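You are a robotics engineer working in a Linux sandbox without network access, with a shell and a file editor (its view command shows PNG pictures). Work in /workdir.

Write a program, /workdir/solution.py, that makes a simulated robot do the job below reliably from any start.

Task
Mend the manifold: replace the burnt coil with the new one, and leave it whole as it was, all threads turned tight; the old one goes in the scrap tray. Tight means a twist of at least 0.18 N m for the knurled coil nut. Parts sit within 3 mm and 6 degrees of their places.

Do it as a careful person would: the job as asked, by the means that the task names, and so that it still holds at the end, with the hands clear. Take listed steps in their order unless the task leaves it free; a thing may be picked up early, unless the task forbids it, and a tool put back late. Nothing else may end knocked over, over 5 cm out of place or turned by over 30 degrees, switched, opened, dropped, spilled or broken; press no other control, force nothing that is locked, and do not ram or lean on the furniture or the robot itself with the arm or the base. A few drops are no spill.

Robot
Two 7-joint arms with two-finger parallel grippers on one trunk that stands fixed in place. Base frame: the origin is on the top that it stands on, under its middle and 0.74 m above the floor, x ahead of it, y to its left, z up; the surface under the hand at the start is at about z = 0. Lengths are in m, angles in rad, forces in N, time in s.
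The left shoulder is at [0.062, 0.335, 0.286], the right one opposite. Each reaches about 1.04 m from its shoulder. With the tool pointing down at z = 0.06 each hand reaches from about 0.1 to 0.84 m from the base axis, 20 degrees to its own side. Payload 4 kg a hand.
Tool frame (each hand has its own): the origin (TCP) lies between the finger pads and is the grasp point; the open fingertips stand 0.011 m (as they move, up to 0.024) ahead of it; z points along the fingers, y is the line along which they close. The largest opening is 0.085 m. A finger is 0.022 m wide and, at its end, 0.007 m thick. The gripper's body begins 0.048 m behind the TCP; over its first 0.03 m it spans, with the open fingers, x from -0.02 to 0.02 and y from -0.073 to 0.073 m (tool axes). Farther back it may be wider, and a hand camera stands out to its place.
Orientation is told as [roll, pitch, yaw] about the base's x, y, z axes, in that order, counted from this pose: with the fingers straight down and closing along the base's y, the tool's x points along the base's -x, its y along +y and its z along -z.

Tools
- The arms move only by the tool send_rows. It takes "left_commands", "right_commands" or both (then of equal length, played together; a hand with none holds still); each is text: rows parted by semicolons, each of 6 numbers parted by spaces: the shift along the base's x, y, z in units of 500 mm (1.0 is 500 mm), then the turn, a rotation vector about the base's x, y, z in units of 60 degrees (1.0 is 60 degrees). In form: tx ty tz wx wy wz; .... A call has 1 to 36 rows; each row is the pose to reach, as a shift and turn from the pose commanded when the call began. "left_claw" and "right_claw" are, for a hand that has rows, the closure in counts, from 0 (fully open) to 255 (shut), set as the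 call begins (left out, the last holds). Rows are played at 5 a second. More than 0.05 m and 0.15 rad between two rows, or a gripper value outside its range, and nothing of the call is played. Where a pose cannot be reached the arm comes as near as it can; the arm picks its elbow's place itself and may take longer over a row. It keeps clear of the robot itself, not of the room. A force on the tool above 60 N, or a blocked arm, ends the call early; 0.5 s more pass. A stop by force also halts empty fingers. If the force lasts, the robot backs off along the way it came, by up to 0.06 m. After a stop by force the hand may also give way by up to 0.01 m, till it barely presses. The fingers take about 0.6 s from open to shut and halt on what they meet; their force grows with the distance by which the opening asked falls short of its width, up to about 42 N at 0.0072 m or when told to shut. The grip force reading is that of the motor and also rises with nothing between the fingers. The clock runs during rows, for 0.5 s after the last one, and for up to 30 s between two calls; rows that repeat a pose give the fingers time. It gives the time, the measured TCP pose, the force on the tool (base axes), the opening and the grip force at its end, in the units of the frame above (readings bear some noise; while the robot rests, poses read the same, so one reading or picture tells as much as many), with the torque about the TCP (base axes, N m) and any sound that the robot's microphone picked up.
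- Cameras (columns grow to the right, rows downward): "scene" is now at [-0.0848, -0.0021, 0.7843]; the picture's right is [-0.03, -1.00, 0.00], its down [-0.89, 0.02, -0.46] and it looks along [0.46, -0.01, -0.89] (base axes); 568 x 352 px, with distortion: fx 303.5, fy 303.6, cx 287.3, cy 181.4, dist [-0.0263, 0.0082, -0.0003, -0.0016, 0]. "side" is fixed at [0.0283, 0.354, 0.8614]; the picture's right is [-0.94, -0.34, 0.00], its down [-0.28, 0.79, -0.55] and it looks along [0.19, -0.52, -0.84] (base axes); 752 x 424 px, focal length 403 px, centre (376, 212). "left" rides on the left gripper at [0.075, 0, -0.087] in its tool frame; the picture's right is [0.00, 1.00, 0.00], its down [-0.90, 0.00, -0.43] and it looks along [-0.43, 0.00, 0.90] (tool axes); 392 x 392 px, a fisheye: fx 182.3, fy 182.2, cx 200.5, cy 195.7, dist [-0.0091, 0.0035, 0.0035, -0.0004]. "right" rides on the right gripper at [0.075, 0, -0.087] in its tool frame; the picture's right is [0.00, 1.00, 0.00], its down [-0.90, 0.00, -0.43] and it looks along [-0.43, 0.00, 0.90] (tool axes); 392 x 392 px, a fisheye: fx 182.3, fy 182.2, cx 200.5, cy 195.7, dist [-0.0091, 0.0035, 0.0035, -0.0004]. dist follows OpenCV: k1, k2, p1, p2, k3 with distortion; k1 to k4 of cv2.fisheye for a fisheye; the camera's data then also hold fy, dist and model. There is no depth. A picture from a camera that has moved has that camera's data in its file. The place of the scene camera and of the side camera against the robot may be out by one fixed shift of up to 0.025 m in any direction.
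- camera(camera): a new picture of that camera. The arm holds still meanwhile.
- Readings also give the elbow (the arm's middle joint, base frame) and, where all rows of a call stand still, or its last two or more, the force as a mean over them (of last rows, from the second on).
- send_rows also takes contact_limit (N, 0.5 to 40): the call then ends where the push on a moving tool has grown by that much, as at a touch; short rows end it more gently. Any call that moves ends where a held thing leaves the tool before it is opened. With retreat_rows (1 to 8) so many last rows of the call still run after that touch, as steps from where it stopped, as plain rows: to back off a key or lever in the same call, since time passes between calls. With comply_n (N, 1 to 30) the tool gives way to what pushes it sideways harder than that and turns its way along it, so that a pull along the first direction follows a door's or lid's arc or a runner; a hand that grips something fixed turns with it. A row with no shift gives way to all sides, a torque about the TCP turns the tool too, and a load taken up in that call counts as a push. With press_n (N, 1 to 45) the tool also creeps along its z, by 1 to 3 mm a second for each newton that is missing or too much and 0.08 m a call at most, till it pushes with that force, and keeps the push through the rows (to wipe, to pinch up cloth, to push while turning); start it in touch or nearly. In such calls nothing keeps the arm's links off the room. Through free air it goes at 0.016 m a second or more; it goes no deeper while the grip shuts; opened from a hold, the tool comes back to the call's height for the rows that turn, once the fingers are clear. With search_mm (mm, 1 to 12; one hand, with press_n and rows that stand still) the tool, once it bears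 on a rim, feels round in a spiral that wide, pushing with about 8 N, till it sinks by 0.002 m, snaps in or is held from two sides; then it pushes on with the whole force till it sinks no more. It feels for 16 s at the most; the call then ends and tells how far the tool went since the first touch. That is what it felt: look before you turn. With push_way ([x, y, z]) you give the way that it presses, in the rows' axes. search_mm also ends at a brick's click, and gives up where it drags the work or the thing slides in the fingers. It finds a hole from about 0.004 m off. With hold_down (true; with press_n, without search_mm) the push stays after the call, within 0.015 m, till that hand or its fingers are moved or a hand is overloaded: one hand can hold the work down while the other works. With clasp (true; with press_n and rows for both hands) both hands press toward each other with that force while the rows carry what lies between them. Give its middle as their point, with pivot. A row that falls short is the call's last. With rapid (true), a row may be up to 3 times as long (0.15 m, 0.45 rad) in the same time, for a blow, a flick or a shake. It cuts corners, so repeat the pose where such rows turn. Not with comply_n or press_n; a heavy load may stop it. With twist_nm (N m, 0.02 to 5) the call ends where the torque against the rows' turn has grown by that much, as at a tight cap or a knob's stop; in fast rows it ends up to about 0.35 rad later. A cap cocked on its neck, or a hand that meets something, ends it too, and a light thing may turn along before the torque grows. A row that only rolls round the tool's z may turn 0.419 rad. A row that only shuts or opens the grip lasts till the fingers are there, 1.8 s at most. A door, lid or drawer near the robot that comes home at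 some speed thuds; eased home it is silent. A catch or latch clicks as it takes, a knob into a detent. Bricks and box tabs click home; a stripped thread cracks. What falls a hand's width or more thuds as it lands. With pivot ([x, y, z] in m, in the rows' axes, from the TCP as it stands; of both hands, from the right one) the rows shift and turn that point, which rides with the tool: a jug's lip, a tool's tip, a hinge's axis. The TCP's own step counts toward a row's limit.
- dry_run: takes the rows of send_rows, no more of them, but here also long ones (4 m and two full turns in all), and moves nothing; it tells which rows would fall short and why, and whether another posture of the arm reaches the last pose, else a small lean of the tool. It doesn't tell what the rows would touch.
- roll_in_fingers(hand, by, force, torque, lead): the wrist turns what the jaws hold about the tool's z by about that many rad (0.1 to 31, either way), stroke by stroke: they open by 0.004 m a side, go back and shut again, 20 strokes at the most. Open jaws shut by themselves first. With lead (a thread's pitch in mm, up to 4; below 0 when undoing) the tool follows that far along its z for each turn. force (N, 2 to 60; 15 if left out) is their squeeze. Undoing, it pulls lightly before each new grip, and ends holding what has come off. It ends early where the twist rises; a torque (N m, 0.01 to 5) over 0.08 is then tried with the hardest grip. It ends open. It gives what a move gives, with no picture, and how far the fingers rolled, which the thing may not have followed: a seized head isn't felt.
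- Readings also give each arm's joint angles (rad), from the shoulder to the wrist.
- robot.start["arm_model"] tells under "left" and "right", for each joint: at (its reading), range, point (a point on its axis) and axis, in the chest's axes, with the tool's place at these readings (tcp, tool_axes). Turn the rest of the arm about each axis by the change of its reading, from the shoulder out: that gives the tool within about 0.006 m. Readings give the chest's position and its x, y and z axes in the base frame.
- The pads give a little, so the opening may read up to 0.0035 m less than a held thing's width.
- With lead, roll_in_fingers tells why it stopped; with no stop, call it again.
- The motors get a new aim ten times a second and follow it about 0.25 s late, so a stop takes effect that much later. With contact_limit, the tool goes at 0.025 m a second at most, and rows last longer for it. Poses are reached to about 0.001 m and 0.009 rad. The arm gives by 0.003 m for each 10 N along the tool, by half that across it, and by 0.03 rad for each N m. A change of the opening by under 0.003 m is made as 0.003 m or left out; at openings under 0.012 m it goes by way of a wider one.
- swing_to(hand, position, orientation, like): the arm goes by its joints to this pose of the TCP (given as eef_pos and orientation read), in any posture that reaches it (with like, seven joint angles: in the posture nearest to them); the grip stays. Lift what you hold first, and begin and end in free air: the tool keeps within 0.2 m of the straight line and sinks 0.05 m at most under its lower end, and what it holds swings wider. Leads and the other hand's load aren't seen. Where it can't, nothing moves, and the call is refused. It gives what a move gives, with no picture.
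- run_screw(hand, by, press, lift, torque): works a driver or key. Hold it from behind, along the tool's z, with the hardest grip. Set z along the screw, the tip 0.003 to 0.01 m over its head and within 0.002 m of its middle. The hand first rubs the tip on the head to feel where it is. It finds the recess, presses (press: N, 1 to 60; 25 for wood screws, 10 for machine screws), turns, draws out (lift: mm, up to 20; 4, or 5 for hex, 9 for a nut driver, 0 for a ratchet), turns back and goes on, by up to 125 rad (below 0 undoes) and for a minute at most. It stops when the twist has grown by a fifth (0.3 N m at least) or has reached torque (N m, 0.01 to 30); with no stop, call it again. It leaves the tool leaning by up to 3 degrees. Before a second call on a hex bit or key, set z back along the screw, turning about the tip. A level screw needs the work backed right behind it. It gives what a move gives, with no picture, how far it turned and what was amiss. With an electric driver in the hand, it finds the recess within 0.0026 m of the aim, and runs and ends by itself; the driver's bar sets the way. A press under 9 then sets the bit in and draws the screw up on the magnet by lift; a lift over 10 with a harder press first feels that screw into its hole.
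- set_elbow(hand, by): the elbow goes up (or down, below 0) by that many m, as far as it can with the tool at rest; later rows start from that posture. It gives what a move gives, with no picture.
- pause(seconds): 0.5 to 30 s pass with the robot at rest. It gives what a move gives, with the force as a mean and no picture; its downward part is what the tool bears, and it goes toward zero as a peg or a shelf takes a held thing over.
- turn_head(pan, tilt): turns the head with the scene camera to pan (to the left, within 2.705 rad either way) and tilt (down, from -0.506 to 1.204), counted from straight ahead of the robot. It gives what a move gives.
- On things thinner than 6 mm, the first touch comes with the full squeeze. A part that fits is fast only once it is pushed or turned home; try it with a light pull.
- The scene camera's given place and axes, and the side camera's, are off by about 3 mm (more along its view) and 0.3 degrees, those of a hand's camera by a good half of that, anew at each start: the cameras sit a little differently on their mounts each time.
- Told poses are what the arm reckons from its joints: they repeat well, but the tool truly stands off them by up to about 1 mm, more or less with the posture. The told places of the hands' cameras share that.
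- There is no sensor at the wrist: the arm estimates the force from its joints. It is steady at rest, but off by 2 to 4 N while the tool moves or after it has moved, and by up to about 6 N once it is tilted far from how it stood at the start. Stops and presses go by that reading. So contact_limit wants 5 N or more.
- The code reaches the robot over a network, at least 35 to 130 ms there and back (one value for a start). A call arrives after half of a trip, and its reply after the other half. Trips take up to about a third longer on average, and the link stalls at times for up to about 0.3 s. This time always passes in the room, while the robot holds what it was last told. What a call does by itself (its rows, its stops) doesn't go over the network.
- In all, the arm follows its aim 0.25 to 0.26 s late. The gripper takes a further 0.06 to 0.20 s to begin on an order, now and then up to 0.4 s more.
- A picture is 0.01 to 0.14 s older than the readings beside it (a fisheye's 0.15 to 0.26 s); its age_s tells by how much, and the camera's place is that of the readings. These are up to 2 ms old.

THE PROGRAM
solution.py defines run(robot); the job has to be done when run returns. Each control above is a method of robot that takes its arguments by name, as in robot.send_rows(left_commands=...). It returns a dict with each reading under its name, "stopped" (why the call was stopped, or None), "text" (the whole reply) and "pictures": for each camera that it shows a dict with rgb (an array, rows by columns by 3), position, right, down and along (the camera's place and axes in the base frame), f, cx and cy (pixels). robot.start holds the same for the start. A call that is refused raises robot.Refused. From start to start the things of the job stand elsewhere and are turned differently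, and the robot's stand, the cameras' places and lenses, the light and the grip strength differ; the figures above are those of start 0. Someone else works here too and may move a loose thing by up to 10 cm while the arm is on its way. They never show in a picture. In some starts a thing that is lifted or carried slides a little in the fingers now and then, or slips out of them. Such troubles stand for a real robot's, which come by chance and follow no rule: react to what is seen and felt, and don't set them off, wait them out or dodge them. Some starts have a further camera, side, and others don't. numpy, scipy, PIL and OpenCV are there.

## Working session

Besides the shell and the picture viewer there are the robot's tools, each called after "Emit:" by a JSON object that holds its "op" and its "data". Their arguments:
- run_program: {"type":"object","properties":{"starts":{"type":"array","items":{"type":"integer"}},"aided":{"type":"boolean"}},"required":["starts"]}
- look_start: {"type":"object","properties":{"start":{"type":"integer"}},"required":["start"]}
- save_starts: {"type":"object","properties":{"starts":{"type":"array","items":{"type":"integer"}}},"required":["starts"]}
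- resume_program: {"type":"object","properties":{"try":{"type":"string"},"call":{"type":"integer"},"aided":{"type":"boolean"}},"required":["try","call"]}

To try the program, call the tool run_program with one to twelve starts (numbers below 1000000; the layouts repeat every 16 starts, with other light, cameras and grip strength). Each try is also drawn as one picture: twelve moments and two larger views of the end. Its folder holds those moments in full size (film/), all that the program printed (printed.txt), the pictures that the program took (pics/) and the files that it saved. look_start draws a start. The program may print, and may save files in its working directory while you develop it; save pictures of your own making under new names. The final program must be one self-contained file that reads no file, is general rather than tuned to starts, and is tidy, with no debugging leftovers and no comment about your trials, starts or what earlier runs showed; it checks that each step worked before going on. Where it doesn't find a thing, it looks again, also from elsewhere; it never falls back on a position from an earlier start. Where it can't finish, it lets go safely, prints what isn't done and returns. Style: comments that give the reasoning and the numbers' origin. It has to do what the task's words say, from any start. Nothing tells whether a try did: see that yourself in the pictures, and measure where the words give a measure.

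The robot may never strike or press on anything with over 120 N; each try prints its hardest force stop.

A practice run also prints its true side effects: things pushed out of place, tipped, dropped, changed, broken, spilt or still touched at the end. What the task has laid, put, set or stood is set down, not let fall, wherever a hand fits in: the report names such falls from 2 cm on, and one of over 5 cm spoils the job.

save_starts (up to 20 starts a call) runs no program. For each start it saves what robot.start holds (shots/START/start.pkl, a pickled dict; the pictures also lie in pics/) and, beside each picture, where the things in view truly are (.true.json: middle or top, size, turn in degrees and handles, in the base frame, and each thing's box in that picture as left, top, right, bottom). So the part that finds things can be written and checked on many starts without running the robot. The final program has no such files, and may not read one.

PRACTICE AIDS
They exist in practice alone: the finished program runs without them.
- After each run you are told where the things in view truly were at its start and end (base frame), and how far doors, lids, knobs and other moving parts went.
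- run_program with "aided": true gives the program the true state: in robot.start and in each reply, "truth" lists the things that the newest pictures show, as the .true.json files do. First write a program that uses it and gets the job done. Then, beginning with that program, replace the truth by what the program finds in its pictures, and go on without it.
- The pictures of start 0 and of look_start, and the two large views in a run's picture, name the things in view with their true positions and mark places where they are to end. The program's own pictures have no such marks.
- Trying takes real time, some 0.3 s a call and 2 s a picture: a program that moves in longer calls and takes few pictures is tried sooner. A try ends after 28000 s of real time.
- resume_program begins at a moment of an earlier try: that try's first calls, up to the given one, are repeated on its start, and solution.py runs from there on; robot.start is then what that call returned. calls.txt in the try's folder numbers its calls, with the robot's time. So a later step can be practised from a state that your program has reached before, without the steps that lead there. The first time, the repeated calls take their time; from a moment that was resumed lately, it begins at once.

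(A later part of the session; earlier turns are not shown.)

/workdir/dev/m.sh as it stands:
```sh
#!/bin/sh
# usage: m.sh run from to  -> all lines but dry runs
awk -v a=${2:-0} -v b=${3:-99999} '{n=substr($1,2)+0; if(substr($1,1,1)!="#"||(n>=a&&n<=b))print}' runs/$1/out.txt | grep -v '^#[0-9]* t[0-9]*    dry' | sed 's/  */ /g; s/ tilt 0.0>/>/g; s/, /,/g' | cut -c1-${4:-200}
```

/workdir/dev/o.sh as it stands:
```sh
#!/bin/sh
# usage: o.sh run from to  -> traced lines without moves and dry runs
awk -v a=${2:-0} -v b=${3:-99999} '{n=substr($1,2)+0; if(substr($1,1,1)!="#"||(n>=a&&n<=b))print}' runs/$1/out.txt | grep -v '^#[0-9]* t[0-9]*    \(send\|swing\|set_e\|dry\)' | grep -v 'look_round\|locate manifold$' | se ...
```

```bash
cd /workdir && dev/o.sh 023_start11 112 156; dev/m.sh 023_start11 136 142;  grep -h "in_hand" runs/023_start14/out.txt runs/023_start13/out.txt runs/023_start31/out.txt | sed 's/  */ /g; s/ tilt 180.0//g; s/cpu.*//'
```

```text
#114 t271 recognise -> manifold shots<17 <[186.5 21.6 0. ] yaw -115.9> s 4135 0.63 ERR [-0.5 0.6 -0. ] true yaw -116 tilt 0 cpu 0.7
#114 t271 recognise -> burnt coil shots<17 <[204.9 59.9 59.6] yaw -115.9> s 672 0.54 ERR [-0.9 0.7 -0.4] true yaw -116 tilt 0 cpu 0.3
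#114 t271 shift burnt coil left [9]
#114 t271 pick right burnt coil grip<[-0. 0. 18.9] yaw 90.0 tilt 180.0>33
#118 t279 confirm burnt coil [-0.3 1. -0. ] s 371 0.52
#121 t287 put right <[ 260. -106. 17.5] yaw -115.9>
#126 t296 locate burnt coil
#133 t306 recognise -> burnt coil shots<20 <[ 259.4 -105.4 17.5] yaw -115.5> s 793 0.45 ERR [-0.4 1.4 -0.5] true yaw -116 tilt 0 cpu 0.5
#133 t306 shift burnt coil left [9]
#133 t306 pick right burnt coil grip<[-4.7 -2. 17.7] yaw -180.0 tilt 165.0>38
#137 t312 confirm burnt coil [ 0.1 -0.2 1.1] s 575 0.61
#140 t318 put right <[ 135.6 -179. 18.2] yaw -115.5>
#141 t320 PRINT Setback: the held thing left the tool
#141 t320 recover
#141 t320 PRINT The burnt coil has slipped out of the fingers.
#142 t321 locate burnt coil
#149 t333 sightings -> burnt coil <[ 210.8 -169. 14.8] yaw -108.8 tilt 90.0>319 0.47 cpu 8.6
#155 t352 recognise -> burnt coil shots<25 <[ 209.3 -170.1 16.5] yaw 140.7 tilt 90.0> s 830 0.52 ERR [-0.3 0.9 -0.5] true yaw -91 tilt 90 cpu 17.4
#155 t352 shift burnt coil left [9]
#155 t352 PRINT Setback: no hand can get at the burnt coil
#155 t352 recover
#137 t312 confirm burnt coil [ 0.1 -0.2 1.1] s 575 0.61
#138 t315 send_ r 2 {'contact_limit': 10} [0.2591,-0.1003,0.0353] [0.0,-0.26,-2.02] F [-0.2,2.9,0.6] Tz 0.18 w 0.0541 q3 -0.2 
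#139 t317 send_ r 3 {'right_claw': 255} [0.2592,-0.1002,0.0354] [0.0,-0.26,-2.02] F [0.0,2.8,0.9] Tz 0.18 w 0.0381 q3 -0.2 
#140 t318 send_ r 3 {'contact_limit': 15.0} [0.2594,-0.0998,0.0475] [0.0,-0.26,-2.02] F [0.3,0.1,-1.2] Tz 0.05 w 0.0381 q3 -0.2 
#140 t318 put right <[ 135.6 -179. 18.2] yaw -115.5>
#141 t320 send_ r 8 [0.1859,-0.1341,0.0947] [0.01,-0.26,-2.02] F [-0.3,1.3,-1.0] Tz 0.05 w 0.0 q3 -0.3 stopped in row 4 (right hand): the held thing left the tool; the commanded pose is now the
#141 t320 PRINT Setback: the held thing left the tool
#141 t320 recover
#141 t320 PRINT The burnt coil has slipped out of the fingers.
#142 t321 send_ r 4 [0.1901,-0.1239,0.1384] [0.0,-0.26,-2.02] F [0.2,1.2,0.4] Tz 0.18 w 0.0 q3 -0.4 
#142 t321 locate burnt coil
#142 t321 look_round right [ 0.186 -0.139 0. ] 2
#143 t338 in_hand -> <[ 1.2 0.7 13.9] yaw 91.1> planned <[ 0.1 0. 18.5] yaw 90.0> 
#181 t433 in_hand -> <[ 0.1 0.4 17.8] yaw 89.6> planned <[ 0.1 -0. 18.4] yaw 90.0> 
#185 t438 in_hand -> <[-0.2 0.9 17.5] yaw 90.1> planned <[ 0.1 -0. 18.4] yaw 90.0> 
#211 t488 in_hand -> <[-0.3 0.9 18.3] yaw -48.4> planned <[ 0.5 -0. 19.8] yaw -45.0> 
#215 t495 in_hand -> <[ 0.2 -0.3 15.6] yaw -45.9> planned <[ 0.5 -0. 19.8] yaw -45.0> 
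#236 t527 in_hand -> <[-0.5 1. 17.7] yaw -138.9> planned <[ 0.5 -0. 19.5] yaw -135.0> 
#240 t534 in_hand -> <[-1.5 0.3 16.7] yaw -133.6> planned <[ 0.5 -0. 19.5] yaw -135.0> 
#261 t565 in_hand -> <[-0.8 0.4 18.6] yaw 132.1> planned <[ 0.2 -0. 20.1] yaw 135.0> 
#265 t573 in_hand -> <[-0.6 0.4 15.4] yaw 133.4> planned <[ 0.2 -0. 20.1] yaw 135.0> 
#286 t604 in_hand -> <[-0.1 0.4 17.7] yaw -3.0> planned <[ 0.4 0. 20.4] yaw 0.0> 
#290 t611 in_hand -> <[-0.6 -0.1 15.9] yaw -0.5> planned <[ 0.4 0. 20.4] yaw 0.0> 
#311 t643 in_hand -> <[-0.8 0.7 17.9] yaw -87.8> planned <[-0.5 -0. 20.2] yaw -90.0> 
#315 t650 in_hand -> <[ 0.2 -0.2 13.9] yaw -87.7> planned <[-0.5 -0. 20.2] yaw -90.0> 
#336 t682 in_hand -> <[-0.9 0.5 18.1] yaw 132.2> planned <[ 0.2 -0. 19.5] yaw 135.0> 
#340 t690 in_hand -> <[-0.5 -0.3 15.1] yaw 135.7> planned <[ 0.2 -0. 19.5] yaw 135.0> 
#361 t721 in_hand -> <[-0.1 0.7 18. ] yaw 42.7> planned <[-0.1 0. 20.2] yaw 45.0> 
#365 t728 in_hand -> <[ 1.8 -0.1 23. ] yaw 47.6> planned <[-0.1 0. 20.2] yaw 45.0> 
#386 t760 in_hand -> <[-0.8 0.4 18.5] yaw -93.8> planned <[ 0.6 0. 19.9] yaw -90.0> 
#390 t768 in_hand -> <[-0.8 -0.2 15.8] yaw -91.2> planned <[ 0.6 0. 19.9] yaw -90.0> 
#411 t799 in_hand -> <[-1.4 0.4 19.8] yaw 179.2> planned <[ 0.3 -0. 20.5] yaw 180.0> 
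#415 t807 in_hand -> <[-1.3 0.2 17.5] yaw 177.9> planned <[ 0.3 -0. 20.5] yaw 180.0> 
#436 t839 in_hand -> <[-0.8 0.7 17.4] yaw 86.9> planned <[-0.7 -0. 20. ] yaw 90.0> 
#440 t845 in_hand -> <[-1.1 0.1 16.5] yaw 86.6> planned <[-0.7 -0. 20. ] yaw 90.0> 
#512 t1020 in_hand -> <[-0.7 -1. 15.3] yaw 89.2> planned <[ 0.1 -0. 16.8] yaw 90.0> 
#516 t1025 in_hand -> <[ 0.6 0.7 15.2] yaw 87.4> planned <[ 0.1 -0. 16.8] yaw 90.0> 
#561 t1102 in_hand -> <[-0.8 -1.1 16. ] yaw 94.6> planned <[-0.3 0. 16.2] yaw 90.0> 
#565 t1107 in_hand -> <[-1.8 0.8 17.1] yaw 89.1> planned <[-0.3 0. 16.2] yaw 90.0> 
#201 t499 in_hand -> <[-0.6 -0.8 17.2] yaw 89.8> planned <[-0. 0. 19.2] yaw 90.0> 
#205 t505 in_hand -> <[-0.8 -0.5 16.8] yaw 89.8> planned <[-0. 0. 19.2] yaw 90.0> 
#230 t550 in_hand -> <[-0.8 0.7 17.9] yaw -137.7> planned <[-0.3 -0. 19.7] yaw -135.0> 
#234 t555 in_hand -> <[-2. 0.7 15.8] yaw -133.4> planned <[-0.3 -0. 19.7] yaw -135.0> 
#255 t588 in_hand -> <[-1.4 -0.9 20. ] yaw 87.6> planned <[ 0.3 0. 20.1] yaw 90.0> 
#259 t595 in_hand -> <[-0.6 0.5 15.5] yaw 88.9> planned <[ 0.3 0. 20.1] yaw 90.0> 
#280 t628 in_hand -> <[-1.8 -0.6 19.5] yaw -36.8> planned <[ 0.2 0. 20.2] yaw -45.0> 
#284 t636 in_hand -> <[ 0.7 -0.3 15.6] yaw -40.1> planned <[ 0.2 0. 20.2] yaw -45.0> 
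#380 t850 in_hand -> <[-1.7 0.3 15.5] yaw -90.0> planned <[-0.5 -0. 16.5] yaw -90.0> 
#384 t855 in_hand -> <[-2.1 0.5 16.7] yaw -90.3> planned <[-0.5 -0. 16.5] yaw -90.0> 
#153 t360 in_hand -> <[-1.1 -1.3 18.6] yaw 89.8> planned <[-0.5 -0. 18.6] yaw 90.0> 
#157 t366 in_hand -> <[-2. -1. 19.1] yaw 90.3> planned <[-0.5 -0. 18.6] yaw 90.0> 
#183 t414 in_hand -> <[-0.9 -1.6 18.7] yaw -85.8> planned <[-0.1 0. 19.6] yaw -90.0> 
#187 t421 in_hand -> <[ 0.3 -1.1 18.8] yaw -86.5> planned <[-0.1 0. 19.6] yaw -90.0> 
#258 t592 in_hand -> <[-1.1 0.9 15.8] yaw 81.3> planned <[-0.2 0. 16.5] yaw 90.0> 
#262 t597 in_hand -> <[ 2.3 0.2 13.1] yaw 84.5> planned <[-0.2 0. 16.5] yaw 90.0> 
#283 t634 in_hand -> <[ 0.2 0.7 16. ] yaw 82.9 tilt 179.9> planned <[ 0.5 -0. 16.7] yaw 90.0> 
#287 t639 in_hand -> <[ 2.8 -0.1 11.5] yaw 86.9> planned <[ 0.5 -0. 16.7] yaw 90.0> 
#308 t676 in_hand -> <[-0.4 0.5 15.9] yaw 84.2> planned <[ 0. -0. 16.8] yaw 90.0> 
#312 t681 in_hand -> <[ 1.6 0. 14.3] yaw 86.4> planned <[ 0. -0. 16.8] yaw 90.0> 
```

```bash
cd /workdir && ls && wc -l src/*.py && cat build.sh && cat src/a_head.py src/b_models.py
```

```text
build.sh
cam.py
dev
pics
runs
shots
show.py
solution.py
src
src_v1
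start0
tools.py
v
   76 src/a_head.py
  146 src/b_models.py
  251 src/c_vision.py
  179 src/d_things.py
  171 src/e_arm.py
  603 src/f_job.py
 1426 total
#!/bin/sh
cd /workdir; cat src/*.py > solution.py
[ "$1" = final ] || cat dev/wrap.py $2 >> solution.py
python3 -c "import solution" && wc -l solution.py
import functools
import itertools
import re
from collections import namedtuple

import cv2
import numpy as np
from numpy.linalg import inv, norm
from scipy import ndimage
from scipy.spatial.transform import Rotation

# ---------------------------------------------------------------- geometry
# Poses are 4 x 4 matrices in the base frame.

MM = 1e-3
X, Y, Z = np.eye(3)
TOOL_DOWN = np.diag([-1.0, 1.0, -1.0])  # the tool's axes at roll = pitch = yaw = 0


def rot(vector):
    return Rotation.from_rotvec(vector).as_matrix()


def rotvec(matrix):
    return Rotation.from_matrix(matrix).as_rotvec()


def wrap(angle):
    return (angle + np.pi) % (2 * np.pi) - np.pi


def heading(angle):
    return np.array([np.cos(angle), np.sin(angle), 0.0])


def pose(place=(0, 0, 0), axes=np.eye(3)):
    matrix = np.eye(4)
    matrix[:3, :3], matrix[:3, 3] = axes, place
    return matrix


def placed(at, points):
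    return points @ at[:3, :3].T + at[:3, 3]


def shifted(at, by):
    return pose(by) @ at


def turned(at, by):
    """The pose turned about its own origin by a rotation vector in base axes."""
    return pose(at[:3, 3], rot(by) @ at[:3, :3])


def apart(a, b):
    """Distance and angle between two poses."""
    return norm(a[:3, 3] - b[:3, 3]), norm(rotvec(a[:3, :3] @ b[:3, :3].T))


def righting(axis):
    """The smallest turn that makes `axis` point up."""
    about = np.cross(axis, Z)
    return about / max(norm(about), 1e-9) * np.arctan2(norm(about), axis[2])


def tool(place, yaw, lean=(0, 0, 0)):
    """A tool pose: fingers down, turned by `yaw`, then tipped by the rotation vector `lean`."""
    return pose(place, rot(lean) @ rot(Z * yaw) @ TOOL_DOWN)


def yaw_and_lean(at):
    lean = -righting(-at[:3, 2])
    level = rot(-lean) @ at[:3, :3] @ TOOL_DOWN
    return np.arctan2(level[1, 0], level[0, 0]), lean


# ---------------------------------------------------------------- shapes
# Sizes are in mm, measured in close pictures of the things.


class Solid:
    """A convex prism: a polygon across `axis`, drawn out over `span`."""

    def __init__(self, polygon, axis, span, paint, smooth=False):
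        def spatial(flat, along):
            return np.roll(np.column_stack([np.full(len(flat), along), flat]), axis, 1)

        polygon = np.array(polygon, float)
        low, high = (spatial(polygon, end) * MM for end in span)
        step = np.roll(polygon, -1, 0) - polygon
        sides = spatial(step[:, ::-1] * [1, -1] / norm(step, axis=1)[:, None], 0.0)
        cap = np.eye(3)[axis]
        self.paint = paint
        self.corners = np.vstack([low, high])
        self.normals = np.vstack([sides, -cap, cap])
        self.offsets = (self.normals @ self.corners.T).max(1)
        # An edge is its two ends and, on a round side, the two faces that meet in it:
        # there it shows only where it is the outline.
        self.edges = []
        for i in range(len(polygon)):
            faces = (sides[i - 1], sides[i]) if smooth else (0 * cap, 0 * cap)
            self.edges += [(low[i], high[i], *faces)]
            self.edges += [(ring[i - 1], ring[i], 0 * cap, 0 * cap) for ring in (low, high)]


def box(x, y, z, paint=None):
    (x0, x1), (y0, y1) = sorted(x), sorted(y)
    return Solid([(x0, y0), (x1, y0), (x1, y1), (x0, y1)], 2, sorted(z), paint)


def rod(middle, radius, axis, span, paint=None):
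    angles = np.arange(16) * np.pi / 8
    ring = radius * 1.01 * np.column_stack([np.cos(angles), np.sin(angles)])  # 1.01: same area
    return Solid(middle + ring, axis, sorted(span), paint, smooth=True)


def both(half, middle=0.0):
    return middle - half, middle + half


class Shape:
    """Solids that move together, with points along their edges for matching pictures."""

    def __init__(self, solids, spacing=1.5 * MM):
        self.solids, self.paints = solids, [s.paint for s in solids]
        self.corners = np.vstack([s.corners for s in solids])
        self.normals = np.vstack([s.normals for s in solids])
        # Shrunk by a hair, so that no solid hides its own edges.
        self.offsets = np.concatenate([s.offsets for s in solids]) - 0.02 * MM
        self.first = np.cumsum([0] + [len(s.normals) for s in solids[:-1]])
        rows = []
        for a, b, *faces in (edge for s in solids for edge in s.edges):
            count = round(norm(b - a) / spacing)
            rows += [(a + (b - a) * (k + 0.5) / count, (b - a) / count, *faces) for k in range(count)]
        self.points, self.steps, *self.faces = np.array(rows).transpose(1, 0, 2)

    def cast(self, at, eye, targets):
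        """Where the rays from `eye` first meet the shape (1 is at the target), and in which solid."""
        rate = (targets - eye) @ at[:3, :3] @ self.normals.T + 1e-12
        way = (self.offsets - self.normals @ placed(inv(at), eye)) / rate
        enter = np.maximum.reduceat(np.where(rate < 0, way, 0), self.first, -1)
        leave = np.minimum.reduceat(np.where(rate > 0, way, np.inf), self.first, -1)
        enter[enter >= leave] = np.inf
        return enter.min(-1), enter.argmin(-1)

    def foot(self, at):
        return placed(at, self.corners)[:, 2].min()


# The parts have their origin on the bore at half height, z up the stem, y to the manifold's back.
def coil_solids(band, body, x=0.0, z=0.0):
    solids = [box(both(16.5, x), both(12.1), both(17.4, z), band),
              box(both(9.6, x), (-21, -16.8), (z + 1.2, z + 12.1), body)]  # the plug
    for side in (-1, 1):
        solids += [box(both(14.8, x), (side * 12.1, side * 16.8), both(15.1, z), body),
                   box(both(0.5, x + side * 6.1), (-28, -21), (z + 4.4, z + 10.2), "pin"),
                   rod((x, 0), 4.7, 2, (z + side * 17.4, z + side * 17.5), "black")]
    return solids


def nut_solids(x=0.0, z=0.0):
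    return [rod((x, 0), 12.8, 2, both(6, z), "white"),
            rod((x, 0), 3.6, 2, (z + 6, z + 6.1), "bore"),
            rod((x, 0), 3.6, 2, (z - 6, z - 6.1), "bore")]


def elbow_solids(x=0.0, z=0.0):
    return [rod((x, 0), 7.8, 2, (z - 9.8, z + 8.7), "green"),
            rod((z + 5.2, x), 3.5, 1, (0, 21.6), "green"),  # the spout
            rod((x, 0), 3.4, 2, (z - 9.8, z - 9.9), "black")]


# The manifold's origin is under its middle. The blue coil's stack is at +x and never changes.
STEM = 42
COIL_SEAT, NUT_SEAT, ELBOW_SEAT, STEM_TOP = 60, 83.7, 103.3, 104


def manifold_solids():
    return [box(both(88), both(52), (0, 10), "grey"),
            box(both(64), both(13.6), (10, 34.5), "brass"),
            box(both(66), (17.6, 20.9), (10, 53.2), "wall"),
            rod((0, 22), 3.6, 0, both(80.9), "brass"),
            rod((22, 0), 8.3, 1, (-20, 0), "brass"),
            rod((22, 0), 3.2, 1, (-31.3, 0), "brass"),
            rod((-STEM, 0), 4.3, 2, (34.5, 87.4), "wall"),
            rod((-STEM, 0), 2.8, 2, (87.4, STEM_TOP), "brass"),
            *coil_solids("steel", "blue", STEM, COIL_SEAT),
            *nut_solids(STEM, NUT_SEAT), *elbow_solids(STEM, ELBOW_SEAT)]


def tray_solids():
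    return ([box(both(62), both(52), (0, 4), "red")]
            + [box((s * 62, s * 65), both(55), (0, 30), "red") for s in (-1, 1)]
            + [box(both(62), (s * 52, s * 55), (0, 30), "red") for s in (-1, 1)])


def fingertip(opening):
    """How far the fingertips stand ahead of the TCP: they ride on 57 mm links."""
    return np.sqrt(0.0571 ** 2 - (opening / 2 - 0.0049) ** 2) - 0.032


def hand_solids(opening):
    """The gripper in its tool frame: pads, finger backs, links and body."""
    half, tip = opening / 2 / MM, fingertip(opening) / MM
    solids = [box(both(20), both(45), (-78, -48)), rod((0, 0), 46, 2, (-150, -78))]
    for side in (-1, 1):
        solids += [box(both(11), (side * half, side * (half + 8)), (tip - 40, tip)),
                   box(both(11), (side * (half + 8), side * (half + 17)), (tip - 45, tip - 12)),
                   box(both(20), (side * (half + 2), side * (half / 4 + 62)), (-78, tip - 40))]
    return solids


CAMERA, CAMERA_AXIS = np.array([[0.075, 0, -0.087], [-0.43, 0, 0.9]])  # in the tool's frame


@functools.cache
def hand_outline(opening):
    """Points all over the gripper, its camera and the wrist behind them."""
    shape = Shape(hand_solids(opening) + [box((40, 100), both(22), (-125, -72)), rod((0, 0), 48, 2, (-360, -150))], 8 * MM)
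    return np.vstack([shape.corners, shape.points])
```

```bash
cd /workdir && cat src/c_vision.py src/d_things.py
```

```text
# ---------------------------------------------------------------- seeing

# The table in 4 mm cells, as far as the arms work on it.
CELL = 0.004
GRID = np.stack(np.meshgrid(np.arange(-0.12, 0.64, CELL), np.arange(-0.85, 0.85, CELL), [0.0],
                            indexing="ij"), -1)[:, :, 0]

# Colours as log ratios to the table around them, which takes out light and colour cast:
# mean and spread of brightness, red over green and blue over green.
PAINTS = {
    "table": ((0, 0, -0.005), (0.15, 0.025, 0.035)),
    "black": ((-1.5, 0.08, 0.03), (0.65, 0.1, 0.15)),
    "burnt": ((-1.7, 0.36, -0.1), (0.5, 0.16, 0.16)),
    "steel": ((-0.25, 0.11, -0.13), (0.45, 0.06, 0.1)),
    "white": ((-0.15, 0.09, -0.015), (0.4, 0.033, 0.037)),
    "bore": ((-0.9, 0.11, -0.03), (0.55, 0.1, 0.16)),
    "green": ((-0.9, -0.55, -0.31), (0.43, 0.22, 0.14)),
    "blue": ((-0.95, -0.17, 0.53), (0.43, 0.2, 0.23)),
    "brass": ((-0.55, 0.27, -0.65), (0.48, 0.09, 0.23)),
    "pin": ((-0.7, 0.16, -0.19), (0.6, 0.13, 0.22)),
    "grey": ((-0.07, 0.075, 0.055), (0.25, 0.025, 0.035)),
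    "wall": ((-0.9, 0.08, 0.06), (0.65, 0.1, 0.16)),
    "red": ((-0.9, 1.0, 0.05), (0.6, 0.37, 0.09)),
}
SHADE = np.float32([0, -0.06, 0.13])  # shade is warmer than direct light: colour goes with brightness so
SLOTS = 8  # edge directions told apart


def blur(image, sigma):
    return cv2.GaussianBlur(image, (0, 0), sigma)


def sample(image, pixels):
    pixels = pixels.astype(np.float32)
    return cv2.remap(image, pixels[..., 0], pixels[..., 1], cv2.INTER_LINEAR)


class View:
    """A picture with its camera, and the things known to stand in the way."""

    def __init__(self, picture, screens=(), trim=np.zeros(6)):
        self.picture, self.screens = picture, list(screens)
        self.aim(trim)
        rgb = picture["rgb"].astype(np.float32)
        smooth = blur(rgb, 0.6)
        gain = np.sqrt(150 / (blur(rgb, 3).mean(-1, keepdims=True) + 10))  # edges are fainter in the dark
        self.slopes = [cv2.Sobel(smooth, -1, *order, ksize=1) / 2 * gain for order in ((1, 0), (0, 1))]
        self.tone = self.relative_tone(rgb)
        self.evidence = self.weigh()

    def aim(self, trim):
        """Place the camera; `trim` is its shift and turn on its mount, in its own axes."""
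        axes = np.column_stack([self.picture[key] for key in ("right", "down", "along")])
        # Calibrated against touch, the pictures are taken from 1.3 mm higher and pitched by 0.007 rad.
        self.eye = self.picture["position"] + axes @ trim[:3] + Z * 1.3 * MM
        self.axes = axes @ rot(trim[3:] + X * 0.007)

    def project(self, points):
        """Pixels by the fisheye model. Its centre counts from a pixel's corner, arrays from the middle."""
        camera = self.picture
        x, y, z = np.moveaxis((points - self.eye) @ self.axes, -1, 0)
        off = np.hypot(x, y) + 1e-12
        angle = np.arctan2(off, z)
        scale = angle * np.polyval([*camera["dist"][3::-1], 1], angle ** 2) / off
        return np.stack([camera["cx"] + camera["f"] * x * scale,
                         camera["cy"] + camera["fy"] * y * scale], -1) - 0.5

    def sees(self, points, screens=(), among=True):
        radius = len(self.picture["rgb"]) / 2  # of the round picture, whose rim is dark
        clear = (norm(self.project(points) - radius, axis=-1) < radius - 10) & among
        for shape, at in [*self.screens, *screens]:
            clear[clear] = shape.cast(at, self.eye, points[clear])[0] > 1
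        return clear

    def relative_tone(self, rgb):
        """Colours against the table's, which is the commonest bright one in front of the robot."""
        r, g, b = np.moveaxis(np.log(rgb + 10), -1, 0)
        tone = np.dstack([(r + g + b) / 3, r - g, b - g])
        smooth = blur(tone, 1.5)
        near = GRID[(abs(GRID[..., 0] - 0.15) < 0.17) & (norm((GRID - self.eye)[..., :2], axis=-1) < 0.5)]
        seen = sample(smooth, self.project(near)[:, None])[:, 0]
        seen = seen[seen[:, 0] > np.log(70)]
        steps = np.linspace(-0.5, 0.5, 101)
        counts = blur(np.histogram2d(seen[:, 1], seen[:, 2], [steps, steps])[0], 1.5)
        hue = steps[list(np.unravel_index(counts.argmax(), counts.shape))] + 0.005
        table = ((norm(smooth[..., 1:] - hue, axis=-1) < 0.05) & (smooth[..., 0] > np.log(60))).astype(float)
        weight = blur(table, 15)
        light = blur(table * tone[..., 0], 15) + 0.02 * np.median(seen[:, 0] if len(seen) else 5)
        return (tone - np.dstack([light / (weight + 0.02), *(np.full_like(light, h) for h in hue)])).astype(np.float32)

    def weigh(self):
        """Per pixel: how much it speaks for an edge of each direction, and for each paint."""
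        layers = []
        size = norm(np.stack(self.slopes), axis=(0, -1))
        for angle in np.arange(SLOTS) * np.pi / SLOTS:
            across = norm(self.slopes[0] * np.cos(angle) + self.slopes[1] * np.sin(angle), axis=-1)
            strength = np.maximum(2 * across ** 2 - size ** 2, 0)  # nil beyond 45 degrees off
            layers.append(1.5 * strength / (strength + 15 ** 2) - 0.4)
        # Any colour may turn up on a thing (glare, blur) or in the background.
        stray = 0.3
        tone = self.tone - SHADE * self.tone[..., :1].clip(-1, 0.5)
        density = [np.exp(-0.5 * (((tone - mean) / spread) ** 2).sum(-1)) / (15.7 * spread.prod())
                   for mean, spread in np.float32(list(PAINTS.values()))]
        background = 0.5 * density[0] + 0.5 * np.mean(density, 0) + stray
        layers += [np.clip(np.log((d + stray) / background) / 2, -1, 1) for d in density]
        return np.stack(layers, -1, dtype=np.float16)

    def edges(self, shape, at, screens=()):
        """The shape's visible edge points: places, pixels, normals and lengths in the picture."""
        sight = placed(inv(at), self.eye) - shape.points
        keep = np.prod([(sight * face).sum(1) for face in shape.faces], 0) <= 0
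        points, steps = placed(at, shape.points[keep]), shape.steps[keep] @ at[:3, :3].T
        keep = (shape.cast(at, self.eye, points)[0] > 0.998) & self.sees(points, screens)
        points, steps = points[keep], steps[keep]
        pixels = self.project(points)
        along = (self.project(points + steps / 10) - pixels) * 10
        lengths = norm(along, axis=1) + 1e-9
        return points, pixels, along[:, ::-1] * [-1, 1] / lengths[:, None], lengths

    def marks(self, shape, at, screens=()):
        """What the shape would show at this pose: pixels, their evidence layers and weights."""
        _, pixels, normals, lengths = self.edges(shape, at, screens)
        slots = np.rint(np.arctan2(normals[:, 1], normals[:, 0]) / np.pi * SLOTS).astype(int) % SLOTS
        # Paint is sampled by a square net of rays over the shape.
        corners = placed(at, shape.corners)
        ahead = corners.mean(0) - self.eye
        right = np.cross(self.axes[:, 1], ahead)
        frame = np.array([v / norm(v) for v in (right, np.cross(ahead, right), ahead)])
        flat = (corners - self.eye) @ frame.T
        flat = flat[:, :2] / flat[:, 2:]
        mesh = np.sqrt(np.prod(np.ptp(flat, axis=0)) / 300)
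        u, v = np.meshgrid(*(np.arange(f.min() + mesh / 2, f.max(), mesh) for f in flat.T))
        rays = np.column_stack([u.ravel(), v.ravel(), np.ones(u.size)]) @ frame
        way, solid = shape.cast(at, self.eye, self.eye + rays)
        hit = np.isfinite(way)
        points = self.eye + rays[hit] * way[hit, None]
        keep = self.sees(points, screens)
        paints = np.array([SLOTS + list(PAINTS).index(p) for p in shape.paints])[solid[hit][keep]]
        area = (mesh * self.picture["f"]) ** 2
        return (np.vstack([pixels, self.project(points[keep])]), np.r_[slots, paints],
                np.r_[lengths, np.full(len(paints), area / 4)])


def score(shape, at, views, screens=()):
    """The evidence for a pose, in all and per unit of what should show (-1 to 1)."""
    total, weight = 0.0, 1e-6
    for view in views:
        pixels, layers, weights = view.marks(shape, at, screens)
        u, v = np.rint(pixels).astype(int).T
        total += weights @ view.evidence[v, u, layers]
        weight += weights.sum()
    return total, total / weight


def search(shape, poses, shifts, views, screens=(), keep=6):
    """Try every pose at every shift; return the best ones that differ from each other."""
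    middle = poses[0][:3, 3]
    totals = np.zeros((len(poses), len(shifts)))
    for view in views:
        # Over so short a way a shift just slides the picture.
        spread = blur(np.float32(view.evidence), 0.8)
        height, width, depth = spread.shape
        slide = np.rint(view.project(middle + shifts) - view.project(middle)).astype(int)
        slides, which = np.unique(slide @ [depth, depth * width], return_inverse=True)
        for total, at in zip(totals, poses):
            pixels, layers, weights = view.marks(shape, at, screens)
            cells = np.rint(pixels).astype(int) @ [depth, depth * width] + layers
            total += (weights @ spread.take(cells[:, None] + slides, mode="clip"))[which]
    found = []
    for k in np.argsort(-totals.max(1)):
        at = shifted(poses[k], shifts[totals[k].argmax()])
        if all(apart(at, other)[1] > 0.6 for other in found):
            found.append(at)
        if len(found) == keep:
            break
    return found


def patches(views, paint, size, height, where):
    """The places at that height that show most of a paint, `size` apart, best first."""
    points = GRID + Z * height
    layer = SLOTS + list(PAINTS).index(paint)
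    total = sum(sample(np.float32(view.evidence[..., layer]), view.project(points)).clip(0)
                * view.sees(points, among=where) for view in views)
    total = blur(total, size / 6 / CELL)
    peaks = (total == ndimage.maximum_filter(total, int(size / CELL))) & (total > 0.02)
    return points[peaks][np.argsort(-total[peaks])]


def disc(radius):
    return cv2.getStructuringElement(cv2.MORPH_ELLIPSE, (2 * int(radius / CELL) + 1,) * 2)


def bare_table(view):
    """The cells seen to be bare: smooth stretches that are mostly of the table's colour."""
    tone = blur(sample(view.tone, view.project(GRID)), 1.0)
    hue = norm(tone[..., 1:], axis=-1)
    rough = norm(np.gradient(tone, axis=(0, 1)), axis=(0, -1))
    smooth = view.sees(GRID, among=(rough < 0.03) & (hue < 0.13) & (tone[..., 0] > -0.8))
    stretches, count = ndimage.label(cv2.morphologyEx(np.uint8(smooth), cv2.MORPH_OPEN, disc(0.012)))
    share = ndimage.mean(hue < 0.07, stretches, np.arange(count + 1))
    return (share > 0.3)[stretches] & (stretches > 0)


def nearest_edges(view, pixels, normals, reach):
    """Offset along each normal to the likeliest edge in the picture, and that edge's strength."""
    offsets = np.linspace(-2.5, 2.5, 21) * reach
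    line = pixels[:, None] + offsets[:, None] * normals[:, None]
    slope = norm(sum(sample(s, line) * n[:, None, None] for s, n in zip(view.slopes, normals.T)), axis=-1)
    before, here, after = slope[:, :-2], slope[:, 1:-1], slope[:, 2:]
    merit = here * (here >= before) * (here > after) * np.exp(-(offsets[1:-1] / reach) ** 2 / 4.5)
    best = np.arange(len(line)), merit.argmax(1)
    bend = np.minimum(before - 2 * here + after, -1e-6)
    peak = offsets[1:-1] + np.clip((before - after) / bend / 2, -1, 1) * reach / 4
    return peak[best], np.where(merit[best] > 0, here[best], 0)


def fit(shape, at, views, freedom, screens=(), trim=None, reaches=(3, 2.5, 2, 1.5, 1.2, 1, 1, 1)):
    """Pull the shape's edges onto those in the pictures (robust Gauss-Newton).

    `freedom` is the expected error of the pose: shift along and turn about the base's axes.
    Given `trim`, the mounting of the views' camera is solved for too, in place.
    """
    # A hand camera sits within about 1.5 mm and 0.2 degrees of where it is told to be.
    mounting = np.repeat([1.5 * MM, 0.003], 3) * (trim is not None)
    stiffness = 1 / np.maximum(np.r_[freedom, mounting], 1e-7) ** 2
    change = np.r_[np.zeros(6), np.zeros(6) if trim is None else trim]
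    for reach in reaches:
        normal, pull = np.diag(stiffness), -stiffness * change
        for view in views:
            points, pixels, normals, lengths = view.edges(shape, at, screens)
            if not len(points):
                continue
            offsets, strengths = nearest_edges(view, pixels, normals, reach)
            rate = np.column_stack([((view.project(points + 1e-6 * axis) - pixels) * normals).sum(1) / 1e-6
                                    for axis in (X, Y, Z)])
            jacobian = np.hstack([rate, np.cross(points - at[:3, 3], rate), -rate @ view.axes,
                                  -np.cross(points - view.eye, rate) @ view.axes])
            weights = lengths / 2 * strengths ** 2 / (strengths ** 2 + 15 ** 2) / (1 + (offsets / reach) ** 2) ** 2
            normal += jacobian.T @ (weights[:, None] * jacobian)
            pull += jacobian.T @ (weights * offsets)
        step = np.linalg.solve(normal, pull)
        change += step
        at = turned(shifted(at, step[:3]), step[3:6])
        if trim is not None:
            trim[:] = change[6:]
            for view in views:
                view.aim(trim)
    return at


# ---------------------------------------------------------------- things

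FACES = [np.eye(3), rot(X * np.pi)] + [rot(axis * np.pi / 2) for axis in (X, -X, Y, -Y)]
# A part that rests half on an 8 mm board or plate is tipped by about 22 degrees.
TIPS = [np.eye(3)] + [rot(axis * 0.38) for axis in (X, -X, Y, -Y)]
# Expected errors of a rough pose: shifts, then turns.
LEVEL = np.array([5 * MM, 5 * MM, 2 * MM, 0, 0, 0.1])
FREE = np.array([5 * MM, 5 * MM, 5 * MM, 0.25, 0.25, 0.25])


# A way to hold a part: the tool's pose in the part's frame and the jaws' width. With a `home`
# grip the hand points down the bore, as it must on the stem.
Grip = namedtuple("Grip", "at width home")


def yaws(count):
    return [rot(Z * angle) for angle in np.arange(count) * 2 * np.pi / count]


def lattice(radius, step, heights=(0.0,)):
    span = np.arange(-radius, radius + step / 2, step)
    return np.array(list(itertools.product(span, span, heights)))


def tilt(at):
    return np.arccos(np.clip(at[2, 2], -1, 1))


def levelled(at):
    """The pose tipped onto the face that is most nearly down."""
    up = at[:3, abs(at[2, :3]).argmax()]
    return turned(at, righting(up * np.sign(up[2])))


class Thing:
    """Something that stands level on the table, with its origin at its foot.

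    It is sought by a patch of one paint: `mark` is that patch's middle and `size` its width, in mm.
    """

    def __init__(self, name, solids, paint, mark, size, spacing=2.5):
        self.name, self.shape = name, Shape(solids, spacing * MM)
        self.paint, self.mark, self.size = paint, np.array(mark) * MM, size * MM
        self.at = None  # its pose, while that is known
        self.sure = False  # whether that pose goes back to a close look
        self.last = np.array([0.2, 0.0, 0.0])  # where it was last; at first, the middle of the reach

    def lose(self):
        if self.at is not None:
            self.last = self.at[:3, 3]
        self.at, self.sure = None, False

    def attitudes(self):
        return [pose(-yaw @ self.mark, yaw) for yaw in yaws(24)]

    def sightings(self, views, screens, where):
        """Rough poses from distant views, likeliest first."""
        found = []
        for place in patches(views, self.paint, self.size, self.mark[2], where):
            poses = [shifted(at, place) for at in self.attitudes()]
            at = search(self.shape, poses, lattice(0.03, 0.003), views, screens, keep=1)[0]
            at = fit(self.shape, at, views, LEVEL, screens, reaches=(2, 1.5, 1))
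            total, share = score(self.shape, at, views, screens)
            if share > 0.15:
                found.append((total, at))
        return [at for _, at in sorted(found, key=lambda entry: -entry[0])]

    def match(self, guess, views, screens):
        """The best pose within 24 mm and 0.45 rad of the guess, tipped as that is, and its score per unit."""
        poses = [turned(guess, Z * angle) for angle in np.linspace(-0.45, 0.45, 9)]
        near = search(self.shape, poses, lattice(0.024, 0.002), views, screens, keep=1)
        fits = [fit(self.shape, at, views, LEVEL, screens) for at in (guess, *near)]
        at = max(fits, key=lambda at: score(self.shape, at, views, screens)[0])
        return at, score(self.shape, at, views, screens)[1]

    def recognise(self, guess, views, screens):
        """The exact pose from close views, or None if it isn't there."""
        at, share = self.match(guess, views, screens)
        return shifted(at, -Z * at[2, 3]) if share > 0.35 else None


class Part(Thing):
    """A part of the stack on the stem.

    `seat` is the height of its middle there. `spans` are the ways to close the jaws on it:
    direction, middle and width, the one for the stem first. The fingertips go `reach` beyond
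    that middle. All these are in mm. `push` (N) takes it down the stem.
    """

    def __init__(self, name, solids, paint, seat, spans, reach, push, round=False):
        self.half = np.ptp(Shape(solids).corners[:, 2]) / 2
        super().__init__(name, solids, paint, (0, 0, self.half / MM), 40, spacing=1.5)
        self.seat, self.push, self.round = seat * MM, push, round
        self.mounted = False  # whether it is on the stem
        self.fast = False  # whether it has been pushed or turned home
        self.grips = []
        for (across, middle, width), sign, angle in itertools.product(spans, (1, -1), np.arange(24) * np.pi / 12):
            ahead = rot(across * angle) @ (Y if across[2] else -Z)
            axes = np.column_stack([np.cross(sign * across, ahead), sign * across, ahead])
            place = np.array(middle) * MM - ahead * (fingertip(width * MM) - reach * MM)
            self.grips.append(Grip(pose(place, axes), width * MM, width == spans[0][2] and not angle))

    def attitudes(self):
        return [pose(axes=yaw @ face) for face in FACES[::2] for yaw in yaws(16)]

    def recognise(self, guess, views, screens):
        at, share = self.match(guess, views, screens)
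        if not self.sure or share < 0.42 or apart(at, guess)[0] > 0.008:
            at = self.tumbled(guess, views, screens)
        # The true parts score 0.35 to 0.9 per unit, knobs and other look-alikes up to 0.25.
        total, share = score(self.shape, at, views, screens)
        if share < 0.3 or total < 30:
            return None
        # Heights are good to 2 mm or so, so what is nearly on the table is on it.
        foot = self.shape.foot(at)
        return shifted(at, -Z * foot) if foot < 0.004 else at

    def tumbled(self, guess, views, screens):
        """The best pose near the guess, whichever way up."""
        shape = self.shape
        poses = [pose(guess[:3, 3], yaw @ tip @ face) for face in FACES for tip in TIPS for yaw in yaws(24)]
        found = search(shape, poses, lattice(0.018, 0.002, np.arange(-0.014, 0.04, 0.002)), views, screens, keep=8)
        fits = [fit(shape, at, views, FREE, screens) for at in (guess, *found)]
        fits += [fit(shape, levelled(at), views, LEVEL, screens, reaches=(2, 1.5, 1, 1)) for at in fits]
        if self.round:  # alike both ways up
            fits = [at @ pose(axes=FACES[1]) if at[2, 2] < 0 else at for at in fits]

        def merit(at):
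            # Of poses that look much alike, the level, the upright and the expected one are likelier.
            shift, turn = apart(at, guess)
            likely = [apart(at, levelled(at))[1] < 1e-3, tilt(at) < 0.5, shift < 0.004 and turn < 0.3]
            return score(shape, at, views, screens)[0] * (1 + 0.06 * sum(likely)) * (shape.foot(at) > -0.005)

        return max(fits, key=merit)


class Room:
    """How high things stand on the table."""

    CLUTTER = 0.04  # for what isn't bare table, nor tall, nor known
    TALL = 0.28  # the leaflet on its stand is 0.265 high

    def __init__(self, things):
        self.things = things
        self.bare = np.zeros(GRID.shape[:2], bool)
        self.tall = np.full(self.bare.shape, self.TALL)

    def survey(self, views):
        self.bare = np.any([bare_table(view) for view in views], 0)
        # Only a tall thing (or the table's end) hides a patch 0.2 m wide. The leaflet leans
        # away from the robot, by 1 in 1.6; 1 in 2 leaves a margin.
        hidden = cv2.morphologyEx(np.uint8(~self.bare), cv2.MORPH_OPEN, disc(0.1)) > 0
        rows = np.arange(len(hidden))[:, None]
        depth = (rows - np.maximum.accumulate(np.where(hidden, 0, rows))) * CELL
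        self.tall = np.minimum(2 * depth, self.TALL)

    def screens(self, *without):
        return [(thing.shape, thing.at) for thing in self.things if thing.at is not None and thing not in without]

    def heights(self, margin, without=None, clutter=True):
        heights = np.maximum(self.tall, self.CLUTTER * ~self.bare * clutter)
        for shape, at in self.screens(without):
            for solid in shape.solids:
                corners = placed(at, solid.corners)
                outline = cv2.convexHull(np.int32(np.column_stack(cells(corners)[::-1])))
                heights = np.maximum(heights, cv2.fillConvexPoly(np.zeros_like(heights), outline, corners[:, 2].max()))
        return cv2.dilate(heights, disc(margin))


def cells(points):
    index = np.rint((points - GRID[0, 0]) / CELL).astype(int)
    return tuple(index[..., k].clip(0, GRID.shape[k] - 1) for k in (0, 1))


def clearance(heights, at, points):
    points = placed(at, points)
    return (points[:, 2] - heights[cells(points)]).min()
```

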